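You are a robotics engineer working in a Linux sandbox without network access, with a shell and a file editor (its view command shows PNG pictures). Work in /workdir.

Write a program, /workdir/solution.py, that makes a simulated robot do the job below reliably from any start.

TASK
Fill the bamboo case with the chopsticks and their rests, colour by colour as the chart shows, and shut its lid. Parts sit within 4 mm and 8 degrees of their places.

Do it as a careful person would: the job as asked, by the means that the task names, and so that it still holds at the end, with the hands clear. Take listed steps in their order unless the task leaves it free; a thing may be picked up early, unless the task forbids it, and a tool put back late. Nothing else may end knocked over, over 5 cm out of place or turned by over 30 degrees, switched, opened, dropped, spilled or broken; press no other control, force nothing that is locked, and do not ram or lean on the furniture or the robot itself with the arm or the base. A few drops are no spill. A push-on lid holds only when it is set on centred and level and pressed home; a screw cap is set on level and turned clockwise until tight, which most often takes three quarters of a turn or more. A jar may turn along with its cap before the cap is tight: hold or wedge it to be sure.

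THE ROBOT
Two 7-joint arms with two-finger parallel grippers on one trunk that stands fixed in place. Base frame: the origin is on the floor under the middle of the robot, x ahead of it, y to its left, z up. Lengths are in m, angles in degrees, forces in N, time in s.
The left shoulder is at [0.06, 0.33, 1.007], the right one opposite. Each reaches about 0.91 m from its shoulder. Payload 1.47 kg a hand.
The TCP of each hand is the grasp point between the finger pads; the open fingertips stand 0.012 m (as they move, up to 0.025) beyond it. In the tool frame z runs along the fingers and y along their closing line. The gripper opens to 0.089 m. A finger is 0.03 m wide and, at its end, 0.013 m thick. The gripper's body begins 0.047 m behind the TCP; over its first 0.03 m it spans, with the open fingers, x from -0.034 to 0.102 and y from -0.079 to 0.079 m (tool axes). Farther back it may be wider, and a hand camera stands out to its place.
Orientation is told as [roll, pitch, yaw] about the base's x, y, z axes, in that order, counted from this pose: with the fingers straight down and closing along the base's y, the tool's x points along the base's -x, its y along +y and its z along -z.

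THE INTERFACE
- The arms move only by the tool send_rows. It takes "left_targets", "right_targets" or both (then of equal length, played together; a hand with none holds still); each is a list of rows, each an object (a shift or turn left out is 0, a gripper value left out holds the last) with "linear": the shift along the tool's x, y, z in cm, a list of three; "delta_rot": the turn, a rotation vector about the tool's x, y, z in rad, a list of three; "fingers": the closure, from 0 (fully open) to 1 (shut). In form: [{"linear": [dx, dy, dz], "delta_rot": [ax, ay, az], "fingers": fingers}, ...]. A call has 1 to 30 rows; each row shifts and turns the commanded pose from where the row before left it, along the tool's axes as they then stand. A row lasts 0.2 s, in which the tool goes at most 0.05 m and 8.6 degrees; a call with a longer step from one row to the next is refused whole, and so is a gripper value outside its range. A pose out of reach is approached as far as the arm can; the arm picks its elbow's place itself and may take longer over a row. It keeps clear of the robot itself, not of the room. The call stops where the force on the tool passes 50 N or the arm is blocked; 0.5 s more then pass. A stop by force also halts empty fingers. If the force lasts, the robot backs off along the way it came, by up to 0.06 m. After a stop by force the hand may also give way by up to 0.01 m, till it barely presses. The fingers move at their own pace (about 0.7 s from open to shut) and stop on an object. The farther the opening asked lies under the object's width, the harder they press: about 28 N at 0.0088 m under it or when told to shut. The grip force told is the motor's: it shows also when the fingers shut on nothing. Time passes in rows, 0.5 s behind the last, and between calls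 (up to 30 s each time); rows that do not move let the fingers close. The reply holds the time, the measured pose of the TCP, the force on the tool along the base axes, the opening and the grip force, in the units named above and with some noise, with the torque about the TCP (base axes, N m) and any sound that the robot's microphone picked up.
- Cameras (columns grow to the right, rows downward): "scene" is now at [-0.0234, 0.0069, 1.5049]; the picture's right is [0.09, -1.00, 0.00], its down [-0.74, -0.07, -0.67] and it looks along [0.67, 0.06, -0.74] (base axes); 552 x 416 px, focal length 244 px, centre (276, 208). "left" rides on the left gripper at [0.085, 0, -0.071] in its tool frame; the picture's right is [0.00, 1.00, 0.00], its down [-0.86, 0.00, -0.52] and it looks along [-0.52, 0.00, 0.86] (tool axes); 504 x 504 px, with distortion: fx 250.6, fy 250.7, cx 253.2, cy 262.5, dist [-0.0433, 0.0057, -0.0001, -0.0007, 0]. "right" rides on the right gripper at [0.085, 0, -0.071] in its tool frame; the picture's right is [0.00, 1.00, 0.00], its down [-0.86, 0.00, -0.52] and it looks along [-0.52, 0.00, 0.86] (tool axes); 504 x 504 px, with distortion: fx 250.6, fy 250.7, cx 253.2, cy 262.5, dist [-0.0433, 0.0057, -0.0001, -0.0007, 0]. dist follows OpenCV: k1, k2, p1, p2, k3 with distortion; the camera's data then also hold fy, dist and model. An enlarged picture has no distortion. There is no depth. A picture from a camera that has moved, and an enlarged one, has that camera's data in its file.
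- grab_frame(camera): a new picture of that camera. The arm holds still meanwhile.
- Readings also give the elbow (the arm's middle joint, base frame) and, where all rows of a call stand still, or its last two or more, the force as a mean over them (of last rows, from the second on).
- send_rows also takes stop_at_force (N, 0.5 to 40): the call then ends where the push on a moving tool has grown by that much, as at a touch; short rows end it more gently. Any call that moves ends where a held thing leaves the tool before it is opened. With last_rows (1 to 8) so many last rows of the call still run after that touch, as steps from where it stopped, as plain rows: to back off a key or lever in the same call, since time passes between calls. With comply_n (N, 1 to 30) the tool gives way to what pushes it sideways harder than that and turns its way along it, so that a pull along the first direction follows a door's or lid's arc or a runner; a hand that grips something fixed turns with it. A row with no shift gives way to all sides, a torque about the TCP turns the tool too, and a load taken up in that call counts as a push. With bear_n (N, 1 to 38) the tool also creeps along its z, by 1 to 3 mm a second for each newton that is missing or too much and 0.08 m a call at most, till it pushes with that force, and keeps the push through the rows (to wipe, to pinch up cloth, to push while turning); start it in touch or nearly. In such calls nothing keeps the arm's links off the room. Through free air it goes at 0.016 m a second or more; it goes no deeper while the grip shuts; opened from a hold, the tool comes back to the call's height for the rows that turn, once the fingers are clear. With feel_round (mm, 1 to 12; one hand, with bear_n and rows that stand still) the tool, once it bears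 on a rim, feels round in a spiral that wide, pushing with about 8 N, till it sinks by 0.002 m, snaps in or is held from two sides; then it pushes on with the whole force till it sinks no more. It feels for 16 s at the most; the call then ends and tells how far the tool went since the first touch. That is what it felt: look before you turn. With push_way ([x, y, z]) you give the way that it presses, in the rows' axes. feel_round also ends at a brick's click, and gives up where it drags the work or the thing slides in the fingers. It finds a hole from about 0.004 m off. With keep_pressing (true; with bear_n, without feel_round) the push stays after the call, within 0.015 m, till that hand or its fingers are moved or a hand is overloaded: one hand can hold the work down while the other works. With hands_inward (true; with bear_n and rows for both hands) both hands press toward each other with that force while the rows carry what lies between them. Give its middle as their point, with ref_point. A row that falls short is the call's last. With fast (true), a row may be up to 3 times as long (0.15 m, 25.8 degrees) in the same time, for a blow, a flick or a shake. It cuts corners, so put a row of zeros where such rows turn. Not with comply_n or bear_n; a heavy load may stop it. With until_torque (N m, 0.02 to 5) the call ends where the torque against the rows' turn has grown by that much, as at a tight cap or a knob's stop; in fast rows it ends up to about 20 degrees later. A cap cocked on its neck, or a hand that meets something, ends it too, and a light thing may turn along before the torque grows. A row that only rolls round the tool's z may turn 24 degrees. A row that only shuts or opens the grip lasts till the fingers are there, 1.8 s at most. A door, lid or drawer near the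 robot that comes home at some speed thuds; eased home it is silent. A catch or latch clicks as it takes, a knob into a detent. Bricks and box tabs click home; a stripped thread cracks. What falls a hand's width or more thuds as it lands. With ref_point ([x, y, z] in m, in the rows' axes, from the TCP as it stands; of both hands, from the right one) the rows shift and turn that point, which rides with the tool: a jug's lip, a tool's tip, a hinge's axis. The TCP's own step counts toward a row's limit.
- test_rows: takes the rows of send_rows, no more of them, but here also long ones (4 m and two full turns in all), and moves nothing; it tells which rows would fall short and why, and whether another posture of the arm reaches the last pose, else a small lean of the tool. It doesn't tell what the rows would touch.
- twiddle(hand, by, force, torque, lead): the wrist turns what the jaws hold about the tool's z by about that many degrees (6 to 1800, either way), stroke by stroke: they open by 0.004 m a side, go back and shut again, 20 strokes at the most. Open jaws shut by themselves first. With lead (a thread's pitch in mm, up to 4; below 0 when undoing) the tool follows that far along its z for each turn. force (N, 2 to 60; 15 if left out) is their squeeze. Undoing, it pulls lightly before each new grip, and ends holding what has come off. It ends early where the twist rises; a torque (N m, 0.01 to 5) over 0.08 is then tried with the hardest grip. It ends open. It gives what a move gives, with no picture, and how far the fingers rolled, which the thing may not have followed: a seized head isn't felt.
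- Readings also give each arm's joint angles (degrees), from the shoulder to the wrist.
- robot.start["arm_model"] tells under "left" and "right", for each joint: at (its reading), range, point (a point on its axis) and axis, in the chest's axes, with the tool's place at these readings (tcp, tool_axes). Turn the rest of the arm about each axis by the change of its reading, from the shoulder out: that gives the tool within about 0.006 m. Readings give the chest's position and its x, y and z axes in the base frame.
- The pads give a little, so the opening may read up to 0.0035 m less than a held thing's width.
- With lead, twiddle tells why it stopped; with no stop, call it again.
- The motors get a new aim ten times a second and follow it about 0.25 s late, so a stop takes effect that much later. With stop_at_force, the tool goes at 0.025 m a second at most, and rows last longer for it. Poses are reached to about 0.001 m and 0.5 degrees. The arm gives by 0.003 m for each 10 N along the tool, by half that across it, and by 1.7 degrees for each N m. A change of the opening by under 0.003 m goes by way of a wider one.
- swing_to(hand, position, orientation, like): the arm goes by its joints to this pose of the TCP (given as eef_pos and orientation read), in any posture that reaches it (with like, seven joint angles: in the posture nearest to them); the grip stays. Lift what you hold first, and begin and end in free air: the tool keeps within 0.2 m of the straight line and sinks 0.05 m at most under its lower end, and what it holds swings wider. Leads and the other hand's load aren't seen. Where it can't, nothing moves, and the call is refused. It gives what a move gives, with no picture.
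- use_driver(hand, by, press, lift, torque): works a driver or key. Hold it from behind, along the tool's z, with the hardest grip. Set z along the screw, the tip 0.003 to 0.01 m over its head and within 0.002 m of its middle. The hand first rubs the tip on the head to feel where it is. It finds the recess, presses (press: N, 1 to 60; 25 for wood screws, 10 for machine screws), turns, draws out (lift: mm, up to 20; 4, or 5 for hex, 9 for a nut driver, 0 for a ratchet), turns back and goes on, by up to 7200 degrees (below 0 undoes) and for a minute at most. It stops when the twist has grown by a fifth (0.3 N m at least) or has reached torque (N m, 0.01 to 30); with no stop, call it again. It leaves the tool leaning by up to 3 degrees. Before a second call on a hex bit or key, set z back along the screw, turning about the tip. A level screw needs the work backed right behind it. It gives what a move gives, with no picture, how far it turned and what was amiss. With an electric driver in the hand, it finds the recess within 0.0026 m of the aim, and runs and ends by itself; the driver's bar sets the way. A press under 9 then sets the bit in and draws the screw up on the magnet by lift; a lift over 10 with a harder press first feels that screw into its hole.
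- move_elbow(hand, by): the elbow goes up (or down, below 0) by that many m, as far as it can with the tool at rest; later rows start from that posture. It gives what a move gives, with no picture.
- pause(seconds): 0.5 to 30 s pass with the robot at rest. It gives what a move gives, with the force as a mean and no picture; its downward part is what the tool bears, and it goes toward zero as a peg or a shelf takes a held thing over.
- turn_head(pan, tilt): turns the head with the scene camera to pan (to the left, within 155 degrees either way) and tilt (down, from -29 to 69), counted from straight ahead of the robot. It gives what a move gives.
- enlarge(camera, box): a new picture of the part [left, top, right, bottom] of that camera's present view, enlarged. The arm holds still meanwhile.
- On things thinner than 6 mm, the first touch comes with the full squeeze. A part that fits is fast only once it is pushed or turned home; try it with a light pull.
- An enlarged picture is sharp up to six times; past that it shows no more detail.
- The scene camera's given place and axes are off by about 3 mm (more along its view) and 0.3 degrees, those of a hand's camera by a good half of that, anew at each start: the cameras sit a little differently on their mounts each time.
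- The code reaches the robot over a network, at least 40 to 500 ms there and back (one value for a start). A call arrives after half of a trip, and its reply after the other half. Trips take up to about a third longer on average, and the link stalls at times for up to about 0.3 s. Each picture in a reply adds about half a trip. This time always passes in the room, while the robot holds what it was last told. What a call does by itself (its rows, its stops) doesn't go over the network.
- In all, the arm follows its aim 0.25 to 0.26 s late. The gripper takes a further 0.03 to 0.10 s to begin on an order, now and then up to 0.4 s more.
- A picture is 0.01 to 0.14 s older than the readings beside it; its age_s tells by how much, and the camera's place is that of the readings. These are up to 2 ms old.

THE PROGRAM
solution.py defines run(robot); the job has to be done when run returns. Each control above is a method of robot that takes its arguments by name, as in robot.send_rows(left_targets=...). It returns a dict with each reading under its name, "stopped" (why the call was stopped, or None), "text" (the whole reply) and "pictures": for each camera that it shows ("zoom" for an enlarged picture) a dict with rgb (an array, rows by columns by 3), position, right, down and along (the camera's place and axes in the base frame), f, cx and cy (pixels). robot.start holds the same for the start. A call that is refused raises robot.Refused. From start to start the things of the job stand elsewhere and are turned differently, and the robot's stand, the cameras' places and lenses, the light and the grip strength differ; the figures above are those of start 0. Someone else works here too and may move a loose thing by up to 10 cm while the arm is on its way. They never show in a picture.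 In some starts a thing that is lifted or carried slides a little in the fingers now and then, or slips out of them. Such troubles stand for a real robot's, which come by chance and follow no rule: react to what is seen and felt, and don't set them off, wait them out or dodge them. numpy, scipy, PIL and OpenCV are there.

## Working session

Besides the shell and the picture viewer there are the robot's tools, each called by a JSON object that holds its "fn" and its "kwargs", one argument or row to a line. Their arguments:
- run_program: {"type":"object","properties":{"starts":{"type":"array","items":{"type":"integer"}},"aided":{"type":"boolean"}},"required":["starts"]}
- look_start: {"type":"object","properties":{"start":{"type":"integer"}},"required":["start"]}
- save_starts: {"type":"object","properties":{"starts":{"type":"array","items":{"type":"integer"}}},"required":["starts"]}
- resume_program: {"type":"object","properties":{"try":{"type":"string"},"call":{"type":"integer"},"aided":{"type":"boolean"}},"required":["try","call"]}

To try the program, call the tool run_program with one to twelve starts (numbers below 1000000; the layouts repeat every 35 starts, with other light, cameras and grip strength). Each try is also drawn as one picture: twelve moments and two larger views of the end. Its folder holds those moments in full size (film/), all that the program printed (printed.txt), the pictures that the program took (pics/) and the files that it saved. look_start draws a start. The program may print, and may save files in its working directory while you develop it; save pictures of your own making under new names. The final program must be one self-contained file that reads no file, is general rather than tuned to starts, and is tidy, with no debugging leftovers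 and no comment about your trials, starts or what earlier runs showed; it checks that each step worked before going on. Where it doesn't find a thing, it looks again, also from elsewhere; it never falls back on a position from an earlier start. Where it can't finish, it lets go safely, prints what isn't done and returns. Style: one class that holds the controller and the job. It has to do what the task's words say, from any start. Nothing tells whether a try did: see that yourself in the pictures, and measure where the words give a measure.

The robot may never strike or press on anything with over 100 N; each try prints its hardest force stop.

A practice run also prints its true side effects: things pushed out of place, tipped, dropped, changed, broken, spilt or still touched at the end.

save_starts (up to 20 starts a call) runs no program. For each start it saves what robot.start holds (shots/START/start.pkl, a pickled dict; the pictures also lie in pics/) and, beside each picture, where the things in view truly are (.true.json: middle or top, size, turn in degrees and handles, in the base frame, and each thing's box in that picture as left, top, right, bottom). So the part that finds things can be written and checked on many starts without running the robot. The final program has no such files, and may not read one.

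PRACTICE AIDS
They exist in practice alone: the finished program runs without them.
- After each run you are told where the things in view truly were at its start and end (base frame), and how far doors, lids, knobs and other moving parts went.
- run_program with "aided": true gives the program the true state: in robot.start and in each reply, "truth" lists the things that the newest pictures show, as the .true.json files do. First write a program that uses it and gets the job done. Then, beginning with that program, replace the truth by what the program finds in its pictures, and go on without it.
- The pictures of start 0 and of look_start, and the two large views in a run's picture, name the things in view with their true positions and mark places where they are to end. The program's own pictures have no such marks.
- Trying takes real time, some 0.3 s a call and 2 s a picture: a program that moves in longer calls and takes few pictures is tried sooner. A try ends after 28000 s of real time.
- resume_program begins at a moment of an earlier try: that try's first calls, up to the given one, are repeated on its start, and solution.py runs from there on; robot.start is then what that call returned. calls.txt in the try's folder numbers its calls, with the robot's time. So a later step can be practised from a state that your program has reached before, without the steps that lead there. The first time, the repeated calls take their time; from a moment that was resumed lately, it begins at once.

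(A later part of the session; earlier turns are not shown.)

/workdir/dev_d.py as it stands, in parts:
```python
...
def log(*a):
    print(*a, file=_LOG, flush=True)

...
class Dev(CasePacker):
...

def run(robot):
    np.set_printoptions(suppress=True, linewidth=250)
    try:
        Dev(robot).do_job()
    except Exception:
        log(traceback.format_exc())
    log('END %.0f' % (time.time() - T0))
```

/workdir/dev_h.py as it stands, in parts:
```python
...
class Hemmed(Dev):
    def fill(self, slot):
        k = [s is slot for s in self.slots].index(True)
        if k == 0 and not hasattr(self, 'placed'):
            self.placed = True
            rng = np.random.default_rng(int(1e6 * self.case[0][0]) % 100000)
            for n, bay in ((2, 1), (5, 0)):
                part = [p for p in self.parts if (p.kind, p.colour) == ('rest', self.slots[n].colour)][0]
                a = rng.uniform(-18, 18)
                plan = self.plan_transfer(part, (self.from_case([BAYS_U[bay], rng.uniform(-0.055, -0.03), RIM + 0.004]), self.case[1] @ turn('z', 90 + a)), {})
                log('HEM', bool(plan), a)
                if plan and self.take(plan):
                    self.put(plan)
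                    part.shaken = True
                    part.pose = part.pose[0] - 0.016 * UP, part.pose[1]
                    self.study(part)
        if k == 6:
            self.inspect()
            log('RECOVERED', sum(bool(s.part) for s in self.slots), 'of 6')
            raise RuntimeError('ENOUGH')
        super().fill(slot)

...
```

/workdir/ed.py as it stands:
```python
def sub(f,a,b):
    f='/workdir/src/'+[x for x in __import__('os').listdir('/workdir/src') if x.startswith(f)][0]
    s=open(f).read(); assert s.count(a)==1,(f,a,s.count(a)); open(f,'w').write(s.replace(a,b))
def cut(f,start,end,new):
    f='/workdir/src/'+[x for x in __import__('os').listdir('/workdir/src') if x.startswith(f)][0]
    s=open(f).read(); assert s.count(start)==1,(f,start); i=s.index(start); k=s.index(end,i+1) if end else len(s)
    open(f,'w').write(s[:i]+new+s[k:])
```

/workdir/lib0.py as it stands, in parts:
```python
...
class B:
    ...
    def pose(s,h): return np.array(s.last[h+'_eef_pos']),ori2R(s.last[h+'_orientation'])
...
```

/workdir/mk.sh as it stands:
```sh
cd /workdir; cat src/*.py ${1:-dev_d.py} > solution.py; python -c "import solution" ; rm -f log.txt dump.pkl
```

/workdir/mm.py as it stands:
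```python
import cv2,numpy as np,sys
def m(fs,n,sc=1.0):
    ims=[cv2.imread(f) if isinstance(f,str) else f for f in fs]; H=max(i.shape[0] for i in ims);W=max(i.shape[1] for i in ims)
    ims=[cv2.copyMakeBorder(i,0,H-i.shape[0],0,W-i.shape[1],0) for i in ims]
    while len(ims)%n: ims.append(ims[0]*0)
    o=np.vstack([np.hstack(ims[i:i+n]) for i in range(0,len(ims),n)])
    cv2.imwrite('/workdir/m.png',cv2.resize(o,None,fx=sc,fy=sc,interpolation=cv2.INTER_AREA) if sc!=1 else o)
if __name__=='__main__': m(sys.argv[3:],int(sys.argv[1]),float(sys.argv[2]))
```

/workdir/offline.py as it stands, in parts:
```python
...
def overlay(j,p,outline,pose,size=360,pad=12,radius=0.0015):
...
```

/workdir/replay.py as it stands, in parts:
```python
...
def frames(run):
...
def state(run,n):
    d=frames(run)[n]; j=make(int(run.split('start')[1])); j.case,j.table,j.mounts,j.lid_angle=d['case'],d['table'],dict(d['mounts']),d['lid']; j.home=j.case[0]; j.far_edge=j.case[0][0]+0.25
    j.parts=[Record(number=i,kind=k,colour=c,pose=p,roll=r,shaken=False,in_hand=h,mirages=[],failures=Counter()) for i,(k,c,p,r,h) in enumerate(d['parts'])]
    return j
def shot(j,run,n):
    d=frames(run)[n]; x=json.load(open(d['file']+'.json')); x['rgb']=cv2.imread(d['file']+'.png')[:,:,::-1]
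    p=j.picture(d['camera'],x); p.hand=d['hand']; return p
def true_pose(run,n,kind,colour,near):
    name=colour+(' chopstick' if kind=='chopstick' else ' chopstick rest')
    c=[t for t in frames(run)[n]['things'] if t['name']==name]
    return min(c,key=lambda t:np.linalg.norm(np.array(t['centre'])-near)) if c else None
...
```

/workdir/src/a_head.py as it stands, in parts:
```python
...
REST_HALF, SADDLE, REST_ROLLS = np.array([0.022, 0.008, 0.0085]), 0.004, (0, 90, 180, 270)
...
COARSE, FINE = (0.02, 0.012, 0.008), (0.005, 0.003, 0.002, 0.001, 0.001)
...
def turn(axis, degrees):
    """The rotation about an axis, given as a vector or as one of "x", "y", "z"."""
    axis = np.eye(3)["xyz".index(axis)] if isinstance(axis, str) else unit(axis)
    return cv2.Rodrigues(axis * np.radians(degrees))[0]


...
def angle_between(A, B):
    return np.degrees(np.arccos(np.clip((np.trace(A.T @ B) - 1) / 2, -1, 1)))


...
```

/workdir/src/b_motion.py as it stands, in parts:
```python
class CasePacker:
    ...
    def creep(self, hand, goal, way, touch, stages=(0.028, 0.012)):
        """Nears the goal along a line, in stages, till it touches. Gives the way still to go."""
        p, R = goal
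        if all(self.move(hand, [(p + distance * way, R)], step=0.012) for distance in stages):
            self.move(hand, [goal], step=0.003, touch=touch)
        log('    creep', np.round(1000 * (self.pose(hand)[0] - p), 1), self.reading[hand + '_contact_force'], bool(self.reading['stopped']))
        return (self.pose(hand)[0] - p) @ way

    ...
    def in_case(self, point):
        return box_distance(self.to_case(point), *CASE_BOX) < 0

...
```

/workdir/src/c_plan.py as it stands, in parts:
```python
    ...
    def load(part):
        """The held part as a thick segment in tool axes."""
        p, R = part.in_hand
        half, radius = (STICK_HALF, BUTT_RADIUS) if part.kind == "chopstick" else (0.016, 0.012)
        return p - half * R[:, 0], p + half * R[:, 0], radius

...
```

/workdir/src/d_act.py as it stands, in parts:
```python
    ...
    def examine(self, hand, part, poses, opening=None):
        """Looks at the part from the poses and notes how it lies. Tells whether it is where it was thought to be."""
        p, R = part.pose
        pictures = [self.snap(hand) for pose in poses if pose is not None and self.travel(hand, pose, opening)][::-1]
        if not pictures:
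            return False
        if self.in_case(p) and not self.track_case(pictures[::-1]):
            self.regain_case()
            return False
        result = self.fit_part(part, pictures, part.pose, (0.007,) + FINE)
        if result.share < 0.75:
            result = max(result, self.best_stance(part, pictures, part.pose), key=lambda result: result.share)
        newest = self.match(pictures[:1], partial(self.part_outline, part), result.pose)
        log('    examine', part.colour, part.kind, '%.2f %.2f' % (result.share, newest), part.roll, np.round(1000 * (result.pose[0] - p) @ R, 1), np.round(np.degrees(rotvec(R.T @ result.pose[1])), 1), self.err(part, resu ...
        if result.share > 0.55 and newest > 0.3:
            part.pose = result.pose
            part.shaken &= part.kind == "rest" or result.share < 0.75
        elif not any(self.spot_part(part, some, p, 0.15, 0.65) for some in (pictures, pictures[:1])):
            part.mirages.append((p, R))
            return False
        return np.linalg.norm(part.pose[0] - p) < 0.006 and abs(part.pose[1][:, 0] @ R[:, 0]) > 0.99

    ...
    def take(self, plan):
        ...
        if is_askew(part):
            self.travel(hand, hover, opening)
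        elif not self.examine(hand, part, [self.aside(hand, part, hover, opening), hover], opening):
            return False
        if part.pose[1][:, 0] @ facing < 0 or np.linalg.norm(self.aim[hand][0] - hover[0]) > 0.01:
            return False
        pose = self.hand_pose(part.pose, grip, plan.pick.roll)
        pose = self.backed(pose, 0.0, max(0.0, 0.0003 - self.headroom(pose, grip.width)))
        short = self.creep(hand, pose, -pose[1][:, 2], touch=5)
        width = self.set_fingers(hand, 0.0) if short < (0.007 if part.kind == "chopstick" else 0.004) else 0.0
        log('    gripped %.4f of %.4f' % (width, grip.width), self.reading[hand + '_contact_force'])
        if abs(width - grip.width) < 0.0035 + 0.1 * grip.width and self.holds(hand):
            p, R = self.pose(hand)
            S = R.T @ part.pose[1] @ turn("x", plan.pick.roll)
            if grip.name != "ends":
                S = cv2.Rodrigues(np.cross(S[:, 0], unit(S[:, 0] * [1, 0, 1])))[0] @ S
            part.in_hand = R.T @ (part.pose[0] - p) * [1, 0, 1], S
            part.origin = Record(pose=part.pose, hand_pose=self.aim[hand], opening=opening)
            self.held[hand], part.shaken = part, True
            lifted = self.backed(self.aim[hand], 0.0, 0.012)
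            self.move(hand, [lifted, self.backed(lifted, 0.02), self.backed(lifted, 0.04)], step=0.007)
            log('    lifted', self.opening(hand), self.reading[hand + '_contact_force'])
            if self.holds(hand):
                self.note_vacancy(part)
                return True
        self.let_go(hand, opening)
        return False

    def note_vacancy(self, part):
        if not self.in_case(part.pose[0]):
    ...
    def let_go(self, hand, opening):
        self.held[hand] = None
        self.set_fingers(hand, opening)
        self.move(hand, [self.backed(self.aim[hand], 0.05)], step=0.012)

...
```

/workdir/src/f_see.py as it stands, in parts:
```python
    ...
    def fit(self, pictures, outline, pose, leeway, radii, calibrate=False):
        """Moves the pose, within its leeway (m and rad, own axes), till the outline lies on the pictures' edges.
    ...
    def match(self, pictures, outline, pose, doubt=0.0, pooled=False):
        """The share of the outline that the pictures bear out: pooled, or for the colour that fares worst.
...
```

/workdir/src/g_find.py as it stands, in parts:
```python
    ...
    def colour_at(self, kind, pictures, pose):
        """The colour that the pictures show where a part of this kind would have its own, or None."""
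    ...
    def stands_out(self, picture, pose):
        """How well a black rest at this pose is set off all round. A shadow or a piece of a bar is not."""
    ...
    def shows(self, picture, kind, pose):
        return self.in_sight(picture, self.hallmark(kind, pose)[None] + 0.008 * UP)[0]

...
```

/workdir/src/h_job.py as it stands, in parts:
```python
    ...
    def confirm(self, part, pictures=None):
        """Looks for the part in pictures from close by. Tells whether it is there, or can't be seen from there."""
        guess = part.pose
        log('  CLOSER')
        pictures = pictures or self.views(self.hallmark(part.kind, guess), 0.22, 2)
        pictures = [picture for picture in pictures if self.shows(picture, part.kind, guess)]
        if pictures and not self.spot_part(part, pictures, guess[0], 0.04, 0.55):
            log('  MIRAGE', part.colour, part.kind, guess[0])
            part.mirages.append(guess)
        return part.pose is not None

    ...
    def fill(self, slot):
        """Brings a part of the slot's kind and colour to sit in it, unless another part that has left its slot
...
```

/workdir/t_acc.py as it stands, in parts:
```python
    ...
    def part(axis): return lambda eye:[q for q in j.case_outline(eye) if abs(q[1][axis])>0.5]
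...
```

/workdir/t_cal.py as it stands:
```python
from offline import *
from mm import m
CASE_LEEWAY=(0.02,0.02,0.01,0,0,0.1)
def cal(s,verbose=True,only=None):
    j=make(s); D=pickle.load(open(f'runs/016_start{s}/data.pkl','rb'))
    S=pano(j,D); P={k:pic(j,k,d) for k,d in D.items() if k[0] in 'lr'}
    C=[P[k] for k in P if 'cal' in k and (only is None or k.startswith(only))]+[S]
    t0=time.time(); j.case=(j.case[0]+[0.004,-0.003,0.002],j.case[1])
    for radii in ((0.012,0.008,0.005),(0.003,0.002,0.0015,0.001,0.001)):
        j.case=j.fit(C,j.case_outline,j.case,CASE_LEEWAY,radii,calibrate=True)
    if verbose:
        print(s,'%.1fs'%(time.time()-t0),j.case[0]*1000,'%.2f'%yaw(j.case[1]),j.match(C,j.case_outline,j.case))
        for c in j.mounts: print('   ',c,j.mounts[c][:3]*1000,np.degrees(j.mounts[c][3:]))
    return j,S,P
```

View /workdir/runs/037_start2119/film.png

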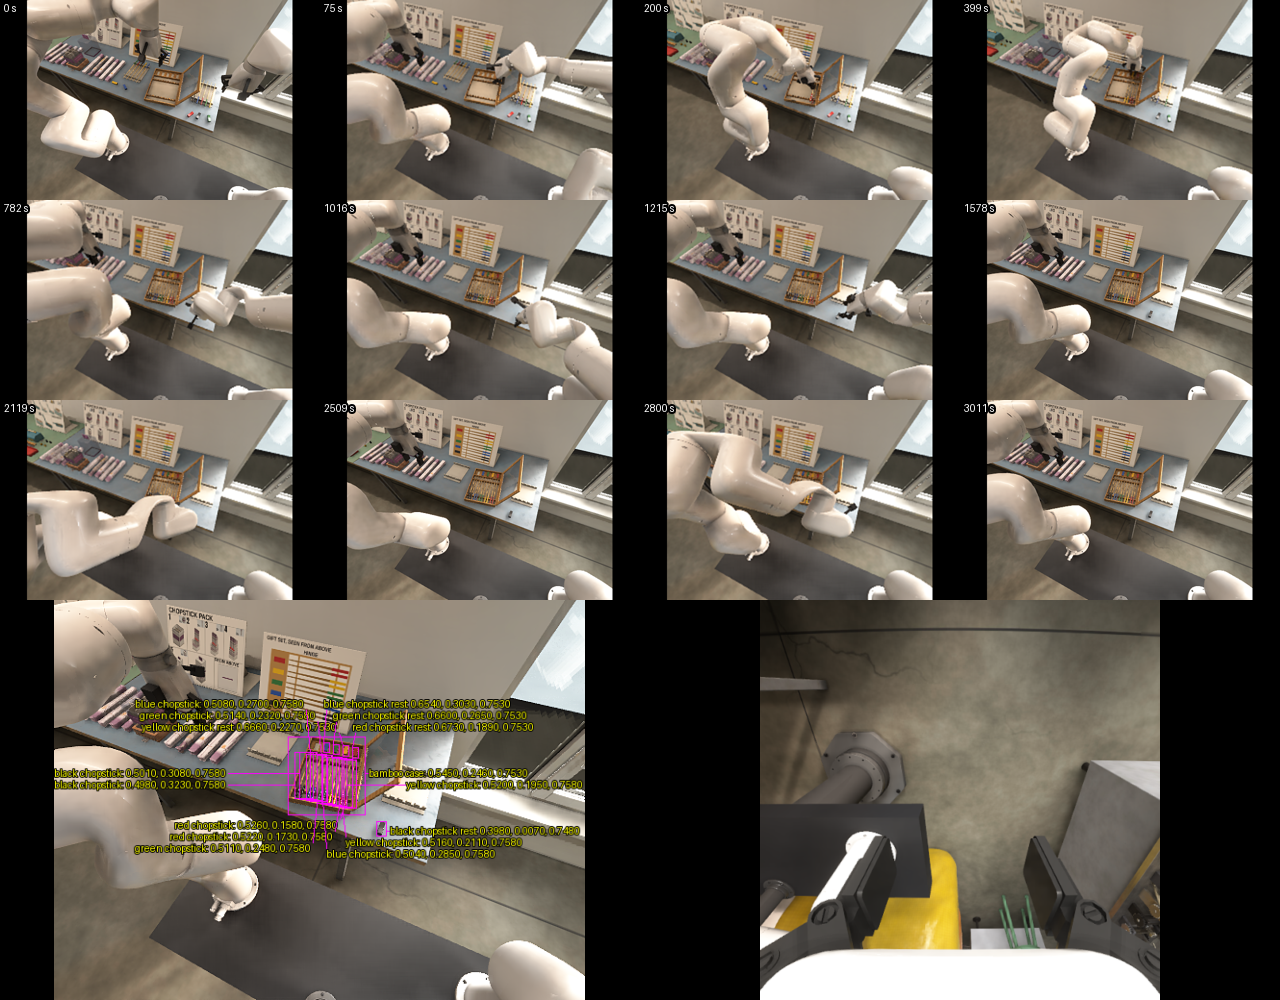

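```bash
cd /workdir && du -sh runs; ls -d runs/*/pics 2>/dev/null | wc -l; find runs -name "*_left.png" | wc -l; ls shots | wc -l; ls shots/19 shots/19/pics; cat t_blk.py | head -40
```

```text
486M	runs
1
0
35
shots/19:
pics
start.pkl

shots/19/pics:
000_left.json
000_left.png
000_left.true.json
000_right.json
000_right.png
000_right.true.json
000_scene.json
000_scene.png
000_scene.true.json
from t_cal import *
ims=[]
for s in (76,119,43,133):
    j,S,P=cal(s,verbose=False,only='left' if s==43 else None); T=j.parts; j.parts=[]
    c=j.case[0]; part=Record(kind='rest',colour='black',pose=None)
    R=j.spot_part(part,[S],(0.25,c[1]-0.52),(T[2].pose[0][0]+0.15,c[1]+0.52))
    t=[t for t in T if t.kind=='rest' and t.colour=='black'][0]
    for sh,sc,q in R+[(0,0,t.pose)]:
        ims.append(overlay(j,S,partial(j.part_outline,part),q,180,pad=25))
m(ims,9)
```

```bash
cd /workdir && cat > t_exl.py <<'E'
import glob,re,numpy as np
rows=[]
for f in sorted(glob.glob('runs/*/log.txt')):
    if int(f[5:8])<19: continue
    for l in open(f):
        m=re.match(r'\s+examine (\w+) (\w+) ([\d.-]+) ([\d.]+) (\d+) \[(.*?)\] \[(.*?)\] TRUE-est \[(.*?)\] yaw (\S+) tilt (\S+)',l)
        if m:
            sh,nw=float(m[3]),float(m[4]); d=np.array(m[6].split(),float); r=np.array(m[7].split(),float); t=np.array(m[8].split(),float)
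            if not(sh>0.55 and nw>0.3): rows.append((f[5:18],m[1],m[2],sh,nw,np.linalg.norm(d),abs(r[2]),np.linalg.norm(t),abs(float(m[9])),m[10]))
print(len(rows))
for r in sorted(rows,key=lambda r:-r[4]):
    if r[4]>=0.2: print('%s %-6s %-9s share %.2f newest %.2f moved %5.1f %4.1f  true-off %6.1f yaw %4.1f tilt %s'%r)
E
python t_exl.py
```

```text
44
023_start1115 black  rest      share 0.44 newest 0.91 moved   5.7  2.7  true-off    5.6 yaw  0.9 tilt 0
023_start1114 black  rest      share 0.55 newest 0.85 moved   3.9  4.7  true-off    0.4 yaw  0.2 tilt 90
023_start1116 blue   rest      share 0.31 newest 0.85 moved   1.8  2.9  true-off    1.5 yaw  3.7 tilt 0
023_start1109 blue   rest      share 0.18 newest 0.76 moved   5.4  0.8  true-off  102.9 yaw  2.7 tilt 36
037_start2119 black  rest      share 0.20 newest 0.71 moved   2.9  3.1  true-off    2.2 yaw  1.9 tilt 0
023_start1112 yellow chopstick share 0.42 newest 0.67 moved   6.1  0.0  true-off    4.7 yaw  0.8 tilt 14
023_start1115 black  rest      share 0.54 newest 0.59 moved   1.2  0.5  true-off    5.9 yaw  1.5 tilt 110
023_start1116 blue   rest      share 0.47 newest 0.59 moved   7.7  4.0  true-off   14.3 yaw  2.6 tilt 31
037_start2119 black  rest      share 0.32 newest 0.59 moved   1.3  3.7  true-off    1.2 yaw  3.0 tilt 0
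023_start1112 black  chopstick share 0.53 newest 0.57 moved   3.5  0.9  true-off    0.7 yaw  1.5 tilt 0
023_start1114 black  rest      share 0.51 newest 0.56 moved   4.3  1.8  true-off    4.1 yaw  2.2 tilt 38
034_start2084 black  rest      share 0.43 newest 0.56 moved   1.0  0.8  true-off    0.8 yaw  0.2 tilt 0
037_start2119 black  rest      share 0.42 newest 0.56 moved   1.6  1.0  true-off    1.7 yaw  0.5 tilt 0
023_start1115 black  rest      share 0.25 newest 0.55 moved   3.7  0.8  true-off  315.2 yaw 54.9 tilt 110
023_start1108 red    chopstick share 0.53 newest 0.52 moved   1.8  1.4  true-off    2.0 yaw  1.6 tilt 90
037_start2119 black  rest      share 0.33 newest 0.50 moved   2.5  0.1  true-off    2.5 yaw  0.5 tilt 0
037_start2119 black  rest      share 0.39 newest 0.50 moved   1.4  1.2  true-off    1.4 yaw  1.4 tilt 0
030_start2033 yellow rest      share 0.15 newest 0.47 moved   7.9  2.1  true-off   20.5 yaw  1.8 tilt 0
037_start2119 black  rest      share 0.40 newest 0.47 moved   3.1  0.5  true-off    1.7 yaw  0.8 tilt 0
037_start2119 black  rest      share 0.36 newest 0.47 moved   1.0  0.1  true-off    1.2 yaw  0.5 tilt 0
037_start2119 black  rest      share 0.17 newest 0.44 moved   1.4  0.9  true-off    0.6 yaw  0.2 tilt 0
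037_start2119 black  rest      share 0.49 newest 0.32 moved   4.0  0.1  true-off    3.6 yaw  0.7 tilt 0
021_start1076 black  chopstick share 0.65 newest 0.25 moved   2.7  0.0  true-off    1.7 yaw  0.1 tilt 0
034_start2084 red    chopstick share 0.44 newest 0.25 moved  12.3  1.5  true-off   96.7 yaw 89.5 tilt 45
034_start2103 green  chopstick share 0.55 newest 0.25 moved   9.4  3.2  true-off    9.8 yaw  3.5 tilt 135
034_start2083 red    chopstick share 0.45 newest 0.23 moved   2.0  0.8  true-off    7.3 yaw  3.2 tilt 3
```

```bash
cd /workdir && cat > t_mir.py <<'E'
import glob,re,pickle,numpy as np
for f in sorted(glob.glob('runs/*/log.txt')):
    if int(f[5:8])<23: continue
    L=open(f).read().split('\n')
    if not any('MIRAGE' in l for l in L): continue
    D=[]
    try:
        h=open(f.replace('log.txt','dump.pkl'),'rb')
        while True: D.append(pickle.load(h))
    except Exception: pass
    n=0; G=[]
    for l in L:
        if l.startswith('      #'): n=int(l[7:])
        if 'CLOSER' in l: G=[]
        m=re.match(r'\s+guess (\w+) (\w+) \[(.*?)\] (\S+) (\d)',l)
        if m: G.append((float(m[4]),np.array(m[3].split(),float),m[1],m[2]))
        if 'MIRAGE' in l and G:
            s,p,c,k=max(G,key=lambda g:g[0])
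            if s>0.3 and n<len(D):
                name=c+(' chopstick' if k=='chopstick' else ' chopstick rest')
                d=min([np.linalg.norm(np.array(t['centre'])-p) for t in D[n]['things'] if t['name']==name]+[9])
                print(f[5:18],c,k,s,'%.0f mm'%(1000*d),p)
E
python t_mir.py | sort -k4,4nr | head -50
```

```text
034_start2080 yellow chopstick 0.93 2 mm [0.638 0.111 0.758]
034_start2082 red chopstick 0.93 1 mm [0.648 0.154 0.761]
034_start2084 red chopstick 0.92 0 mm [0.54  0.162 0.765]
023_start1118 blue chopstick 0.84 4 mm [0.602 0.069 0.758]
034_start2082 red chopstick 0.83 1 mm [0.648 0.154 0.761]
023_start1118 blue chopstick 0.82 4 mm [0.602 0.069 0.758]
023_start1113 black chopstick 0.81 3 mm [0.43  0.142 0.762]
037_start2119 black rest 0.78 342 mm [0.423 0.301 0.769]
023_start1114 black rest 0.77 212 mm [0.588 0.053 0.754]
023_start1113 black chopstick 0.75 9 mm [0.431 0.138 0.758]
023_start1114 red chopstick 0.7 0 mm [0.701 0.151 0.764]
023_start1114 black rest 0.68 203 mm [0.549 0.053 0.769]
023_start1114 red chopstick 0.65 1 mm [0.7   0.151 0.764]
023_start1114 red chopstick 0.64 0 mm [0.701 0.151 0.764]
023_start1115 black rest 0.64 236 mm [ 0.418 -0.082  0.754]
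034_start2082 red chopstick 0.63 1 mm [0.657 0.156 0.762]
023_start1109 blue chopstick 0.55 1 mm [0.585 0.206 0.759]
023_start1112 black chopstick 0.55 152 mm [0.726 0.137 0.758]
023_start1112 black chopstick 0.55 28 mm [0.636 0.27  0.753]
023_start1115 blue chopstick 0.55 10 mm [0.484 0.106 0.757]
023_start1109 blue rest 0.54 8 mm [0.565 0.254 0.754]
023_start1109 blue rest 0.54 8 mm [0.565 0.254 0.754]
037_start2119 black rest 0.54 1 mm [ 0.407 -0.041  0.749]
023_start1109 blue rest 0.53 8 mm [0.565 0.253 0.754]
023_start1109 blue rest 0.53 9 mm [0.569 0.253 0.754]
023_start1114 black rest 0.53 44 mm [0.571 0.26  0.77 ]
023_start1117 red rest 0.53 4 mm [0.639 0.294 0.769]
023_start1108 red chopstick 0.52 2 mm [0.643 0.201 0.76 ]
023_start1112 black chopstick 0.52 32 mm [0.639 0.26  0.758]
023_start1110 green rest 0.51 14 mm [0.618 0.272 0.77 ]
023_start1117 red rest 0.51 12 mm [0.639 0.296 0.755]
034_start2084 black rest 0.51 1 mm [ 0.406 -0.041  0.748]
034_start2084 black rest 0.51 2 mm [ 0.406 -0.041  0.747]
037_start2119 black rest 0.51 1 mm [ 0.406 -0.041  0.748]
023_start1107 yellow chopstick 0.5 1 mm [0.635 0.303 0.768]
023_start1108 red chopstick 0.5 2 mm [0.643 0.201 0.762]
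023_start1110 green rest 0.5 12 mm [0.633 0.286 0.754]
023_start1115 black rest 0.5 40 mm [0.448 0.117 0.753]
034_start2084 black rest 0.5 1 mm [ 0.407 -0.04   0.749]
037_start2119 black rest 0.5 1 mm [ 0.406 -0.041  0.748]
023_start1109 blue rest 0.49 10 mm [0.569 0.254 0.753]
023_start1110 green rest 0.49 53 mm [0.683 0.265 0.754]
023_start1108 red chopstick 0.48 10 mm [0.644 0.191 0.761]
023_start1115 blue chopstick 0.48 2 mm [0.477 0.113 0.765]
023_start1108 red chopstick 0.47 2 mm [0.643 0.201 0.761]
023_start1108 red chopstick 0.47 2 mm [0.643 0.201 0.761]
023_start1109 blue rest 0.47 151 mm [0.678 0.148 0.77 ]
023_start1109 blue rest 0.47 9 mm [0.569 0.254 0.754]
023_start1112 black chopstick 0.47 29 mm [0.638 0.265 0.758]
034_start2084 black rest 0.47 2 mm [ 0.406 -0.041  0.747]
```

```bash
cd /workdir && rm -rf src_037 && cp -r src src_037 && python - <<'E'
from ed import *
sub('d','''        if result.share > 0.55 and newest > 0.3:
''','''        # The glaze may mirror a window: on the open table, a faint outline will do if it is where the part was.
        stayed = np.linalg.norm(result.pose[0] - p) < 0.004 and angle_between(result.pose[1], R) < 6
        if (result.share > 0.55 and newest > 0.3) or (stayed and newest > 0.4 and not self.in_case(p)):
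''')
sub('d','''                return True
        self.let_go(hand, opening)
        return False
''','''                return True
        part.shaken = True
        self.let_go(hand, opening)
        return False
''')
sub('d','''            self.held[hand], part.shaken = part, True
''','''            self.held[hand] = part
''')
sub('d','''        part.shaken = True
        self.let_go(hand, opening)
        return False
''','''        self.let_go(hand, opening)
        return False
''')
sub('d','''        short = self.creep(hand, pose, -pose[1][:, 2], touch=5)
''','''        short, part.shaken = self.creep(hand, pose, -pose[1][:, 2], touch=5), True
''')
sub('h','''        guess = part.pose
        log('  CLOSER')''','''        guess, need = part.pose, 0.55 if self.in_case(part.pose[0]) else 0.45
        log('  CLOSER')''')
sub('h','guess[0], 0.04, 0.55):','guess[0], 0.04, need):')
s=open('dev_d.py').read()
s=s.replace("def run(robot):","""class Short(Dev):
    def pack(self):
        for slot in self.slots[2], self.slots[14]:
            print(self.fill(slot), self.reading['clock'])
    def shut_lid(self): pass
    def snap(self, camera):
        if self.reading['clock'] > 600: raise SystemError('clock')
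        return super().snap(camera)

def run(robot):""").replace("Dev(robot)","Short(robot)")
open('dev_m.py','w').write(s)
E
python fin.py; sed -n 1,75p src/d_act.py | grep -v "log(" | sed -n 4,75p; sh mk.sh dev_m.py
```

```text
1954 lines; longest 120
    def examine(self, hand, part, poses, opening=None):
        """Looks at the part from the poses and notes how it lies. Tells whether it is where it was thought to be."""
        p, R = part.pose
        pictures = [self.snap(hand) for pose in poses if pose is not None and self.travel(hand, pose, opening)][::-1]
        if not pictures:
            return False
        if self.in_case(p) and not self.track_case(pictures[::-1]):
            self.regain_case()
            return False
        result = self.fit_part(part, pictures, part.pose, (0.007,) + FINE)
        if result.share < 0.75:
            result = max(result, self.best_stance(part, pictures, part.pose), key=lambda result: result.share)
        newest = self.match(pictures[:1], partial(self.part_outline, part), result.pose)
        # The glaze may mirror a window: on the open table, a faint outline will do if it is where the part was.
        stayed = np.linalg.norm(result.pose[0] - p) < 0.004 and angle_between(result.pose[1], R) < 6
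        if (result.share > 0.55 and newest > 0.3) or (stayed and newest > 0.4 and not self.in_case(p)):
            part.pose = result.pose
            part.shaken &= part.kind == "rest" or result.share < 0.75
        elif not any(self.spot_part(part, some, p, 0.15, 0.65) for some in (pictures, pictures[:1])):
            part.mirages.append((p, R))
            return False
        return np.linalg.norm(part.pose[0] - p) < 0.006 and abs(part.pose[1][:, 0] @ R[:, 0]) > 0.99

    def aside(self, hand, part, hover, opening):
        """A pose beside the hover from which the part is well seen at another angle."""
        (p, R), balls = hover, self.obstacles()
        back = -0.04 if part.kind == "chopstick" and part.pose[1][:, 0] @ R[:, 0] < 0 else 0.0
        sides = sorted((-1, 1), key=lambda side: -side * R[2, 1])
        shifts = [(x, side * y, z) for y, z in ((0.06, -0.025), (0.04, -0.04), (0.06, 0.0))
                  for x in (back, 0.0) for side in sides]
        for x, y, z in shifts + [(-0.05, 0, -0.03), (0.04, 0, -0.04), (0, 0, -0.06)]:
            pose = p + R @ [x, y, z], R
            if self.clearance(hand, pose, opening, balls) > 0.008:
                return pose
        return None

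    def holds(self, hand):
        return self.opening(hand) > 0.002

    def take(self, plan):
        """Looks closely at the part, grips it and lifts it. Tells whether the hand holds it."""
        part, hand, grip, opening = plan.part, plan.hand, plan.grip, plan.pick.opening
        hover = self.backed(self.hand_pose(part.pose, grip, plan.pick.roll), 0.05)
        part.failures[hand, grip.name] += 1
        facing = part.pose[1][:, 0]
        if is_askew(part):
            self.travel(hand, hover, opening)
        elif not self.examine(hand, part, [self.aside(hand, part, hover, opening), hover], opening):
            return False
        if part.pose[1][:, 0] @ facing < 0 or np.linalg.norm(self.aim[hand][0] - hover[0]) > 0.01:
            return False
        pose = self.hand_pose(part.pose, grip, plan.pick.roll)
        pose = self.backed(pose, 0.0, max(0.0, 0.0003 - self.headroom(pose, grip.width)))
        short, part.shaken = self.creep(hand, pose, -pose[1][:, 2], touch=5), True
        width = self.set_fingers(hand, 0.0) if short < (0.007 if part.kind == "chopstick" else 0.004) else 0.0
        if abs(width - grip.width) < 0.0035 + 0.1 * grip.width and self.holds(hand):
            p, R = self.pose(hand)
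            S = R.T @ part.pose[1] @ turn("x", plan.pick.roll)
            if grip.name != "ends":
                S = cv2.Rodrigues(np.cross(S[:, 0], unit(S[:, 0] * [1, 0, 1])))[0] @ S
            part.in_hand = R.T @ (part.pose[0] - p) * [1, 0, 1], S
            part.origin = Record(pose=part.pose, hand_pose=self.aim[hand], opening=opening)
            self.held[hand] = part
            lifted = self.backed(self.aim[hand], 0.0, 0.012)
            self.move(hand, [lifted, self.backed(lifted, 0.02), self.backed(lifted, 0.04)], step=0.007)
            if self.holds(hand):
                self.note_vacancy(part)
                return True
        self.let_go(hand, opening)
```

{"fn": "run_program", "kwargs": {
  "starts": [2119,2084,2049,2014],
  "aided": true
}}

```text
start 2119: the program ran to its end; ended at 619 s after 368 calls; force stops 0; side effects: none; picture: runs/038_start2119/film.png
truly, at the start (base frame, m): bamboo case middle [0.545, 0.247, 0.753], turned -171.0 degrees; red chopstick rest middle [0.397, 0.007, 0.748], turned -30.0 degrees; red chopstick middle [0.6, 0.533, 0.758], turned 0.0 degrees; red chopstick middle [0.6, -0.035, 0.758], turned 180.0 degrees; yellow chopstick rest middle [0.428, 0.598, 0.748], turned -91.0 degrees; yellow chopstick middle [0.6, 0.477, 0.758], turned 0.0 degrees; yellow chopstick middle [0.6, -0.091, 0.758], turned 180.0 degrees; green chopstick rest middle [0.415, -0.106, 0.748], turned -161.0 degrees; green chopstick middle [0.6, 0.561, 0.758], turned 0.0 degrees; green chopstick middle [0.6, -0.063, 0.758], turned 180.0 degrees; blue chopstick rest middle [0.424, 0.507, 0.748], turned -127.0 degrees; blue chopstick middle [0.6, 0.449, 0.758], turned 0.0 degrees; blue chopstick middle [0.6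, -0.007, 0.758], turned 180.0 degrees; black chopstick rest middle [0.407, -0.04, 0.748], turned -12.0 degrees; black chopstick middle [0.6, 0.505, 0.758], turned 0.0 degrees; black chopstick middle [0.6, 0.021, 0.758], turned 180.0 degrees
truly, at the end (base frame, m): bamboo case middle [0.546, 0.247, 0.753], turned -171.0 degrees; red chopstick rest middle [0.673, 0.189, 0.753], turned 10.0 degrees; red chopstick middle [0.6, 0.533, 0.758], turned 0.0 degrees; red chopstick middle [0.6, -0.035, 0.758], turned 180.0 degrees; yellow chopstick rest middle [0.428, 0.598, 0.748], turned -91.0 degrees; yellow chopstick middle [0.6, 0.477, 0.758], turned 0.0 degrees; yellow chopstick middle [0.6, -0.091, 0.758], turned 180.0 degrees; green chopstick rest middle [0.415, -0.106, 0.748], turned -161.0 degrees; green chopstick middle [0.6, 0.561, 0.758], turned 0.0 degrees; green chopstick middle [0.6, -0.063, 0.758], turned 180.0 degrees; blue chopstick rest middle [0.424, 0.507, 0.748], turned -127.0 degrees; blue chopstick middle [0.6, 0.449, 0.758], turned 0.0 degrees; blue chopstick middle [0.6, -0.007, 0.758], turned 180.0 degrees; black chopstick rest middle [0.397, 0.008, 0.748], turned 0.0 degrees; black chopstick middle [0.6, 0.505, 0.758], turned 0.0 degrees; black chopstick middle [0.6, 0.021, 0.758], turned 180.0 degrees
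True 214.2
Not done: clock. 1 of 15 parts are packed and the lid isn't shut.

start 2084: the program ran to its end; ended at 295 s after 181 calls; force stops 0; side effects: none; picture: runs/038_start2084/film.png
truly, at the start (base frame, m): bamboo case middle [0.545, 0.247, 0.753], turned -171.0 degrees; red chopstick rest middle [0.397, 0.007, 0.748], turned -30.0 degrees; red chopstick middle [0.6, 0.533, 0.758], turned 0.0 degrees; red chopstick middle [0.6, -0.035, 0.758], turned 180.0 degrees; yellow chopstick rest middle [0.428, 0.598, 0.748], turned -91.0 degrees; yellow chopstick middle [0.6, 0.477, 0.758], turned 0.0 degrees; yellow chopstick middle [0.6, -0.091, 0.758], turned 180.0 degrees; green chopstick rest middle [0.415, -0.106, 0.748], turned -161.0 degrees; green chopstick middle [0.6, 0.561, 0.758], turned 0.0 degrees; green chopstick middle [0.6, -0.063, 0.758], turned 180.0 degrees; blue chopstick rest middle [0.424, 0.507, 0.748], turned -127.0 degrees; blue chopstick middle [0.6, 0.449, 0.758], turned 0.0 degrees; blue chopstick middle [0.6, -0.007, 0.758], turned 180.0 degrees; black chopstick rest middle [0.407, -0.04, 0.748], turned -12.0 degrees; black chopstick middle [0.6, 0.505, 0.758], turned 0.0 degrees; black chopstick middle [0.6, 0.021, 0.758], turned 180.0 degrees
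truly, at the end (base frame, m): bamboo case middle [0.545, 0.247, 0.753], turned -171.0 degrees; red chopstick rest middle [0.672, 0.19, 0.753], turned 10.0 degrees; red chopstick middle [0.6, 0.533, 0.758], turned 0.0 degrees; red chopstick middle [0.6, -0.035, 0.758], turned 180.0 degrees; yellow chopstick rest middle [0.428, 0.598, 0.748], turned -91.0 degrees; yellow chopstick middle [0.6, 0.477, 0.758], turned 0.0 degrees; yellow chopstick middle [0.6, -0.091, 0.758], turned 180.0 degrees; green chopstick rest middle [0.415, -0.106, 0.748], turned -161.0 degrees; green chopstick middle [0.6, 0.561, 0.758], turned 0.0 degrees; green chopstick middle [0.6, -0.063, 0.758], turned 180.0 degrees; blue chopstick rest middle [0.424, 0.507, 0.748], turned -127.0 degrees; blue chopstick middle [0.6, 0.449, 0.758], turned 0.0 degrees; blue chopstick middle [0.6, -0.007, 0.758], turned 180.0 degrees; black chopstick rest middle [0.647, 0.34, 0.753], turned -171.0 degrees; black chopstick middle [0.6, 0.505, 0.758], turned 0.0 degrees; black chopstick middle [0.6, 0.021, 0.758], turned 180.0 degrees
True 246.2
True 294.9
Done: the case is packed and its lid is shut.

start 2049: the program ran to its end; ended at 335 s after 185 calls; force stops 0; side effects: none; picture: runs/038_start2049/film.png
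truly, at the start (base frame, m): bamboo case middle [0.545, 0.247, 0.753], turned -171.0 degrees; red chopstick rest middle [0.397, 0.007, 0.748], turned -30.0 degrees; red chopstick middle [0.6, 0.533, 0.758], turned 0.0 degrees; red chopstick middle [0.6, -0.035, 0.758], turned 180.0 degrees; yellow chopstick rest middle [0.428, 0.598, 0.748], turned -91.0 degrees; yellow chopstick middle [0.6, 0.477, 0.758], turned 0.0 degrees; yellow chopstick middle [0.6, -0.091, 0.758], turned 180.0 degrees; green chopstick rest middle [0.415, -0.106, 0.748], turned -161.0 degrees; green chopstick middle [0.6, 0.561, 0.758], turned 0.0 degrees; green chopstick middle [0.6, -0.063, 0.758], turned 180.0 degrees; blue chopstick rest middle [0.424, 0.507, 0.748], turned -127.0 degrees; blue chopstick middle [0.6, 0.449, 0.758], turned 0.0 degrees; blue chopstick middle [0.6, -0.007, 0.758], turned 180.0 degrees; black chopstick rest middle [0.407, -0.04, 0.748], turned -12.0 degrees; black chopstick middle [0.6, 0.505, 0.758], turned 0.0 degrees; black chopstick middle [0.6, 0.021, 0.758], turned 180.0 degrees
truly, at the end (base frame, m): bamboo case middle [0.545, 0.247, 0.753], turned -171.0 degrees; red chopstick rest middle [0.672, 0.19, 0.753], turned 10.0 degrees; red chopstick middle [0.6, 0.533, 0.758], turned 0.0 degrees; red chopstick middle [0.6, -0.035, 0.758], turned 180.0 degrees; yellow chopstick rest middle [0.428, 0.598, 0.748], turned -91.0 degrees; yellow chopstick middle [0.6, 0.477, 0.758], turned 0.0 degrees; yellow chopstick middle [0.6, -0.091, 0.758], turned 180.0 degrees; green chopstick rest middle [0.415, -0.106, 0.748], turned -161.0 degrees; green chopstick middle [0.6, 0.561, 0.758], turned 0.0 degrees; green chopstick middle [0.6, -0.063, 0.758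], turned 180.0 degrees; blue chopstick rest middle [0.424, 0.507, 0.748], turned -127.0 degrees; blue chopstick middle [0.6, 0.449, 0.758], turned 0.0 degrees; blue chopstick middle [0.6, -0.007, 0.758], turned 180.0 degrees; black chopstick rest middle [0.648, 0.34, 0.753], turned -171.0 degrees; black chopstick middle [0.6, 0.505, 0.758], turned 0.0 degrees; black chopstick middle [0.6, 0.021, 0.758], turned 180.0 degrees
True 193.8
True 334.4
Done: the case is packed and its lid is shut.

start 2014: the program ran to its end; ended at 298 s after 165 calls; force stops 0; side effects: none; picture: runs/038_start2014/film.png
truly, at the start (base frame, m): bamboo case middle [0.545, 0.247, 0.753], turned -171.0 degrees; red chopstick rest middle [0.397, 0.007, 0.748], turned -30.0 degrees; red chopstick middle [0.6, 0.533, 0.758], turned 0.0 degrees; red chopstick middle [0.6, -0.035, 0.758], turned 180.0 degrees; yellow chopstick rest middle [0.428, 0.598, 0.748], turned -91.0 degrees; yellow chopstick middle [0.6, 0.477, 0.758], turned 0.0 degrees; yellow chopstick middle [0.6, -0.091, 0.758], turned 180.0 degrees; green chopstick rest middle [0.415, -0.106, 0.748], turned -161.0 degrees; green chopstick middle [0.6, 0.561, 0.758], turned 0.0 degrees; green chopstick middle [0.6, -0.063, 0.758], turned 180.0 degrees; blue chopstick rest middle [0.424, 0.507, 0.748], turned -127.0 degrees; blue chopstick middle [0.6, 0.449, 0.758], turned 0.0 degrees; blue chopstick middle [0.6, -0.007, 0.758], turned 180.0 degrees; black chopstick rest middle [0.407, -0.04, 0.748], turned -12.0 degrees; black chopstick middle [0.6, 0.505, 0.758], turned 0.0 degrees; black chopstick middle [0.6, 0.021, 0.758], turned 180.0 degrees
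truly, at the end (base frame, m): bamboo case middle [0.546, 0.247, 0.753], turned -171.0 degrees; red chopstick rest middle [0.674, 0.191, 0.753], turned 10.0 degrees; red chopstick middle [0.6, 0.533, 0.758], turned 0.0 degrees; red chopstick middle [0.6, -0.035, 0.758], turned 180.0 degrees; yellow chopstick rest middle [0.428, 0.598, 0.748], turned -91.0 degrees; yellow chopstick middle [0.6, 0.477, 0.758], turned 0.0 degrees; yellow chopstick middle [0.6, -0.091, 0.758], turned 180.0 degrees; green chopstick rest middle [0.415, -0.106, 0.748], turned -161.0 degrees; green chopstick middle [0.6, 0.561, 0.758], turned 0.0 degrees; green chopstick middle [0.6, -0.063, 0.758], turned 180.0 degrees; blue chopstick rest middle [0.424, 0.507, 0.748], turned -127.0 degrees; blue chopstick middle [0.6, 0.449, 0.758], turned 0.0 degrees; blue chopstick middle [0.6, -0.007, 0.758], turned 180.0 degrees; black chopstick rest middle [0.649, 0.341, 0.753], turned -169.0 degrees; black chopstick middle [0.6, 0.505, 0.758], turned 0.0 degrees; black chopstick middle [0.6, 0.021, 0.758], turned 180.0 degrees
True 200.8
True 297.7
Done: the case is packed and its lid is shut.
```

```bash
cd /workdir; grep -n -E "examine black rest|known black rest|MIRAGE|GONE|^black rest|gripped|SEARCH|ROLL black|^      #" runs/038_start2119/log.txt | cut -d: -f2- | cut -c1-150 | awk '/^      #/{printf "%s ",$1; next}{print}' | head -50; grep -h -E "examine black|^black rest" runs/038_start20*/log.txt | cut -c1-150; ls runs/038_start2119/pics | wc -l
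```

```text
#0 #1 #2 #3 #4 #5 #6 #7 #8 #9 #10 #11 #12 #13   known black rest [ 0.406 -0.041  0.748] 0 TRUE-est [-0.3 -1.1  0.4] yaw 0.5 tilt 0 z [0.74, 0.757]
#14 #15     gripped 0.0441 of 0.0440 [0.8, -0.6, -0.4]
#16 #17 #18 #19 #20     gripped 0.0157 of 0.0160 [-1.0, 0.5, -0.2]
#21 #22 #23 black rest -0.076 right cost 2.7 (180, 0.0) pitch -20 rolls 0 0 STOPOVER clock 214.2 290 droop 0.016
#24 #25     examine black rest 0.90 0.82 0 [-2.8 -1.1 -0.7] [ 0.  -0.   0.1] TRUE-est [ 2.6 -0.   1.2] yaw 0.4 tilt 0 z [0.74, 0.757]
    gripped 0.0161 of 0.0160 [0.0, 0.0, -0.3]
#26 #27     examine black rest 0.38 0.29 0 [-1.  -0.1 -0.9] [ 0.  -0.  -0.5] TRUE-est [2.7 0.  1.7] yaw 0.2 tilt 0 z [0.74, 0.757]
  SEARCH [('black', 'rest')] [0.3611 0.0674 0.8451]
#28 #29 #30 #31 #32 #33 #34 #35 #36 #37 #38 #39   MIRAGE black rest [0.32002288 0.16475771 0.74732832]
#40 #41 #42 #43 #44 #45 #46 #47 #48 #49   known black rest [ 0.5   -0.065  0.767] 0 TRUE-est [ -70.1 -106.9   -0.8] yaw -87.1 tilt 0 z [0.74, 0.757]
#50 #51 #52   MIRAGE black rest [ 0.50029781 -0.064714    0.76737256]
  SEARCH [('black', 'rest')] [0.3611 0.0674 0.8451]
#53 #54 #55 #56 #57 #58 #59 #60 #61 #62 #63 #64 #65 #66 #67 #68   known black rest [ 0.511 -0.037  0.765] 0 TRUE-est [ -46.4 -114.4  -12. ] yaw 90.0 tilt 0 z [0.74, 0.757]
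#69 #70 #71   MIRAGE black rest [ 0.511453   -0.03688738  0.76484531]
  SEARCH [('black', 'rest')] [0.3611 0.0674 0.8451]
#72 #73 #74 #75 #76 #77 black rest -0.076 left cost 12.7 (0, 0.0) pitch 20 rolls 0 11 direct clock 200.8 278 droop 0.002
    examine black rest 0.97 1.00 0 [-1.7 -0.5 -0.7] [-0.  -0.  -0.1] TRUE-est [0.8 0.1 0. ] yaw 0.7 tilt 0 z [0.74, 0.757]
    examine black rest 0.97 1.00 0 [-0.1  1.5 -0.4] [-0.  -0.   1.8] TRUE-est [ 0.8 -0.1 -0.3] yaw -0.2 tilt 0 z [0.745, 0.762]
black rest -0.076 left cost 12.3 (0, 0.0) pitch 20 rolls 0 11 direct clock 193.8 262 droop -0.000
    examine black rest 0.96 1.00 0 [-0.6 -0.  -0.9] [-0.   0.   0.8] TRUE-est [ 0.9 -1.   0.2] yaw 0.4 tilt 0 z [0.74, 0.757]
black rest -0.076 left cost 1.2 (180, 0.0) pitch -10 rolls 0 0 direct clock 282.4 372 droop -0.003
    examine black rest 0.94 0.97 0 [ 0.6 -0.1 -0.1] [ 0.  -0.   1.2] TRUE-est [-0.5 -0.5 -0.5] yaw -0.1 tilt 0 z [0.74, 0.757]
    examine black rest 0.97 0.97 0 [-0.5 -0.4 -0.8] [ 0.  -0.   0.9] TRUE-est [0.6 0.1 0.1] yaw -1.6 tilt 0 z [0.745, 0.762]
black rest -0.076 left cost 2.4 (180, 0.0) pitch -10 rolls 0 0 direct clock 246.2 337 droop -0.001
    examine black rest 0.94 0.88 0 [-1.1 -1.  -0.2] [-0.  -0.  -1.1] TRUE-est [-0.3 -0.9  0.5] yaw 0.9 tilt 0 z [0.74, 0.757]
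    examine black rest 1.00 1.00 0 [-0.6 -0.3 -0.3] [ 0.  -0.   1.1] TRUE-est [ 0.5  0.8 -0.3] yaw -1.6 tilt 0 z [0.745, 0.762]
204
```

```bash
cd /workdir && cat > t_gl.py <<'E'
from replay import *
run='038_start2119'; D=frames(run); ims=[]
part=Record(kind='rest',colour='black',roll=0,pose=None,shaken=True,mirages=[])
for n in range(0,78):
    if not D[n]['file']: continue
    t=true_pose(run,n,'rest','black',np.zeros(3))
    if not t: continue
    j=state(run,n); P=shot(j,run,n); pose=np.array([*t['centre'][:2],j.table+REST_HALF[2]]),turn('z',t['yaw'])
    if not j.shows(P,'rest',pose): continue
    o=partial(j.part_outline,part); pose=j.fit([P],o,pose,(0.003,0.003,0.0005,0,0,0.05),FINE[1:])
    im=overlay(j,P,o,pose,200,pad=14); txt='#%d m%.2f s%.2f %s'%(n,j.match([P],o,pose),j.stands_out(P,pose),(j.colour_at('rest',[P],pose) or '-')[:3])
    cv2.putText(im,txt,(2,14),0,0.5,(0,0,255),2); ims.append(im)
ims=ims[:32]
while len(ims)%8: ims.append(ims[0]*0)
cv2.imwrite('m.png',np.vstack([np.hstack(ims[i:i+8]) for i in range(0,len(ims),8)]))
E
python t_gl.py
```

```text
(no output)
```

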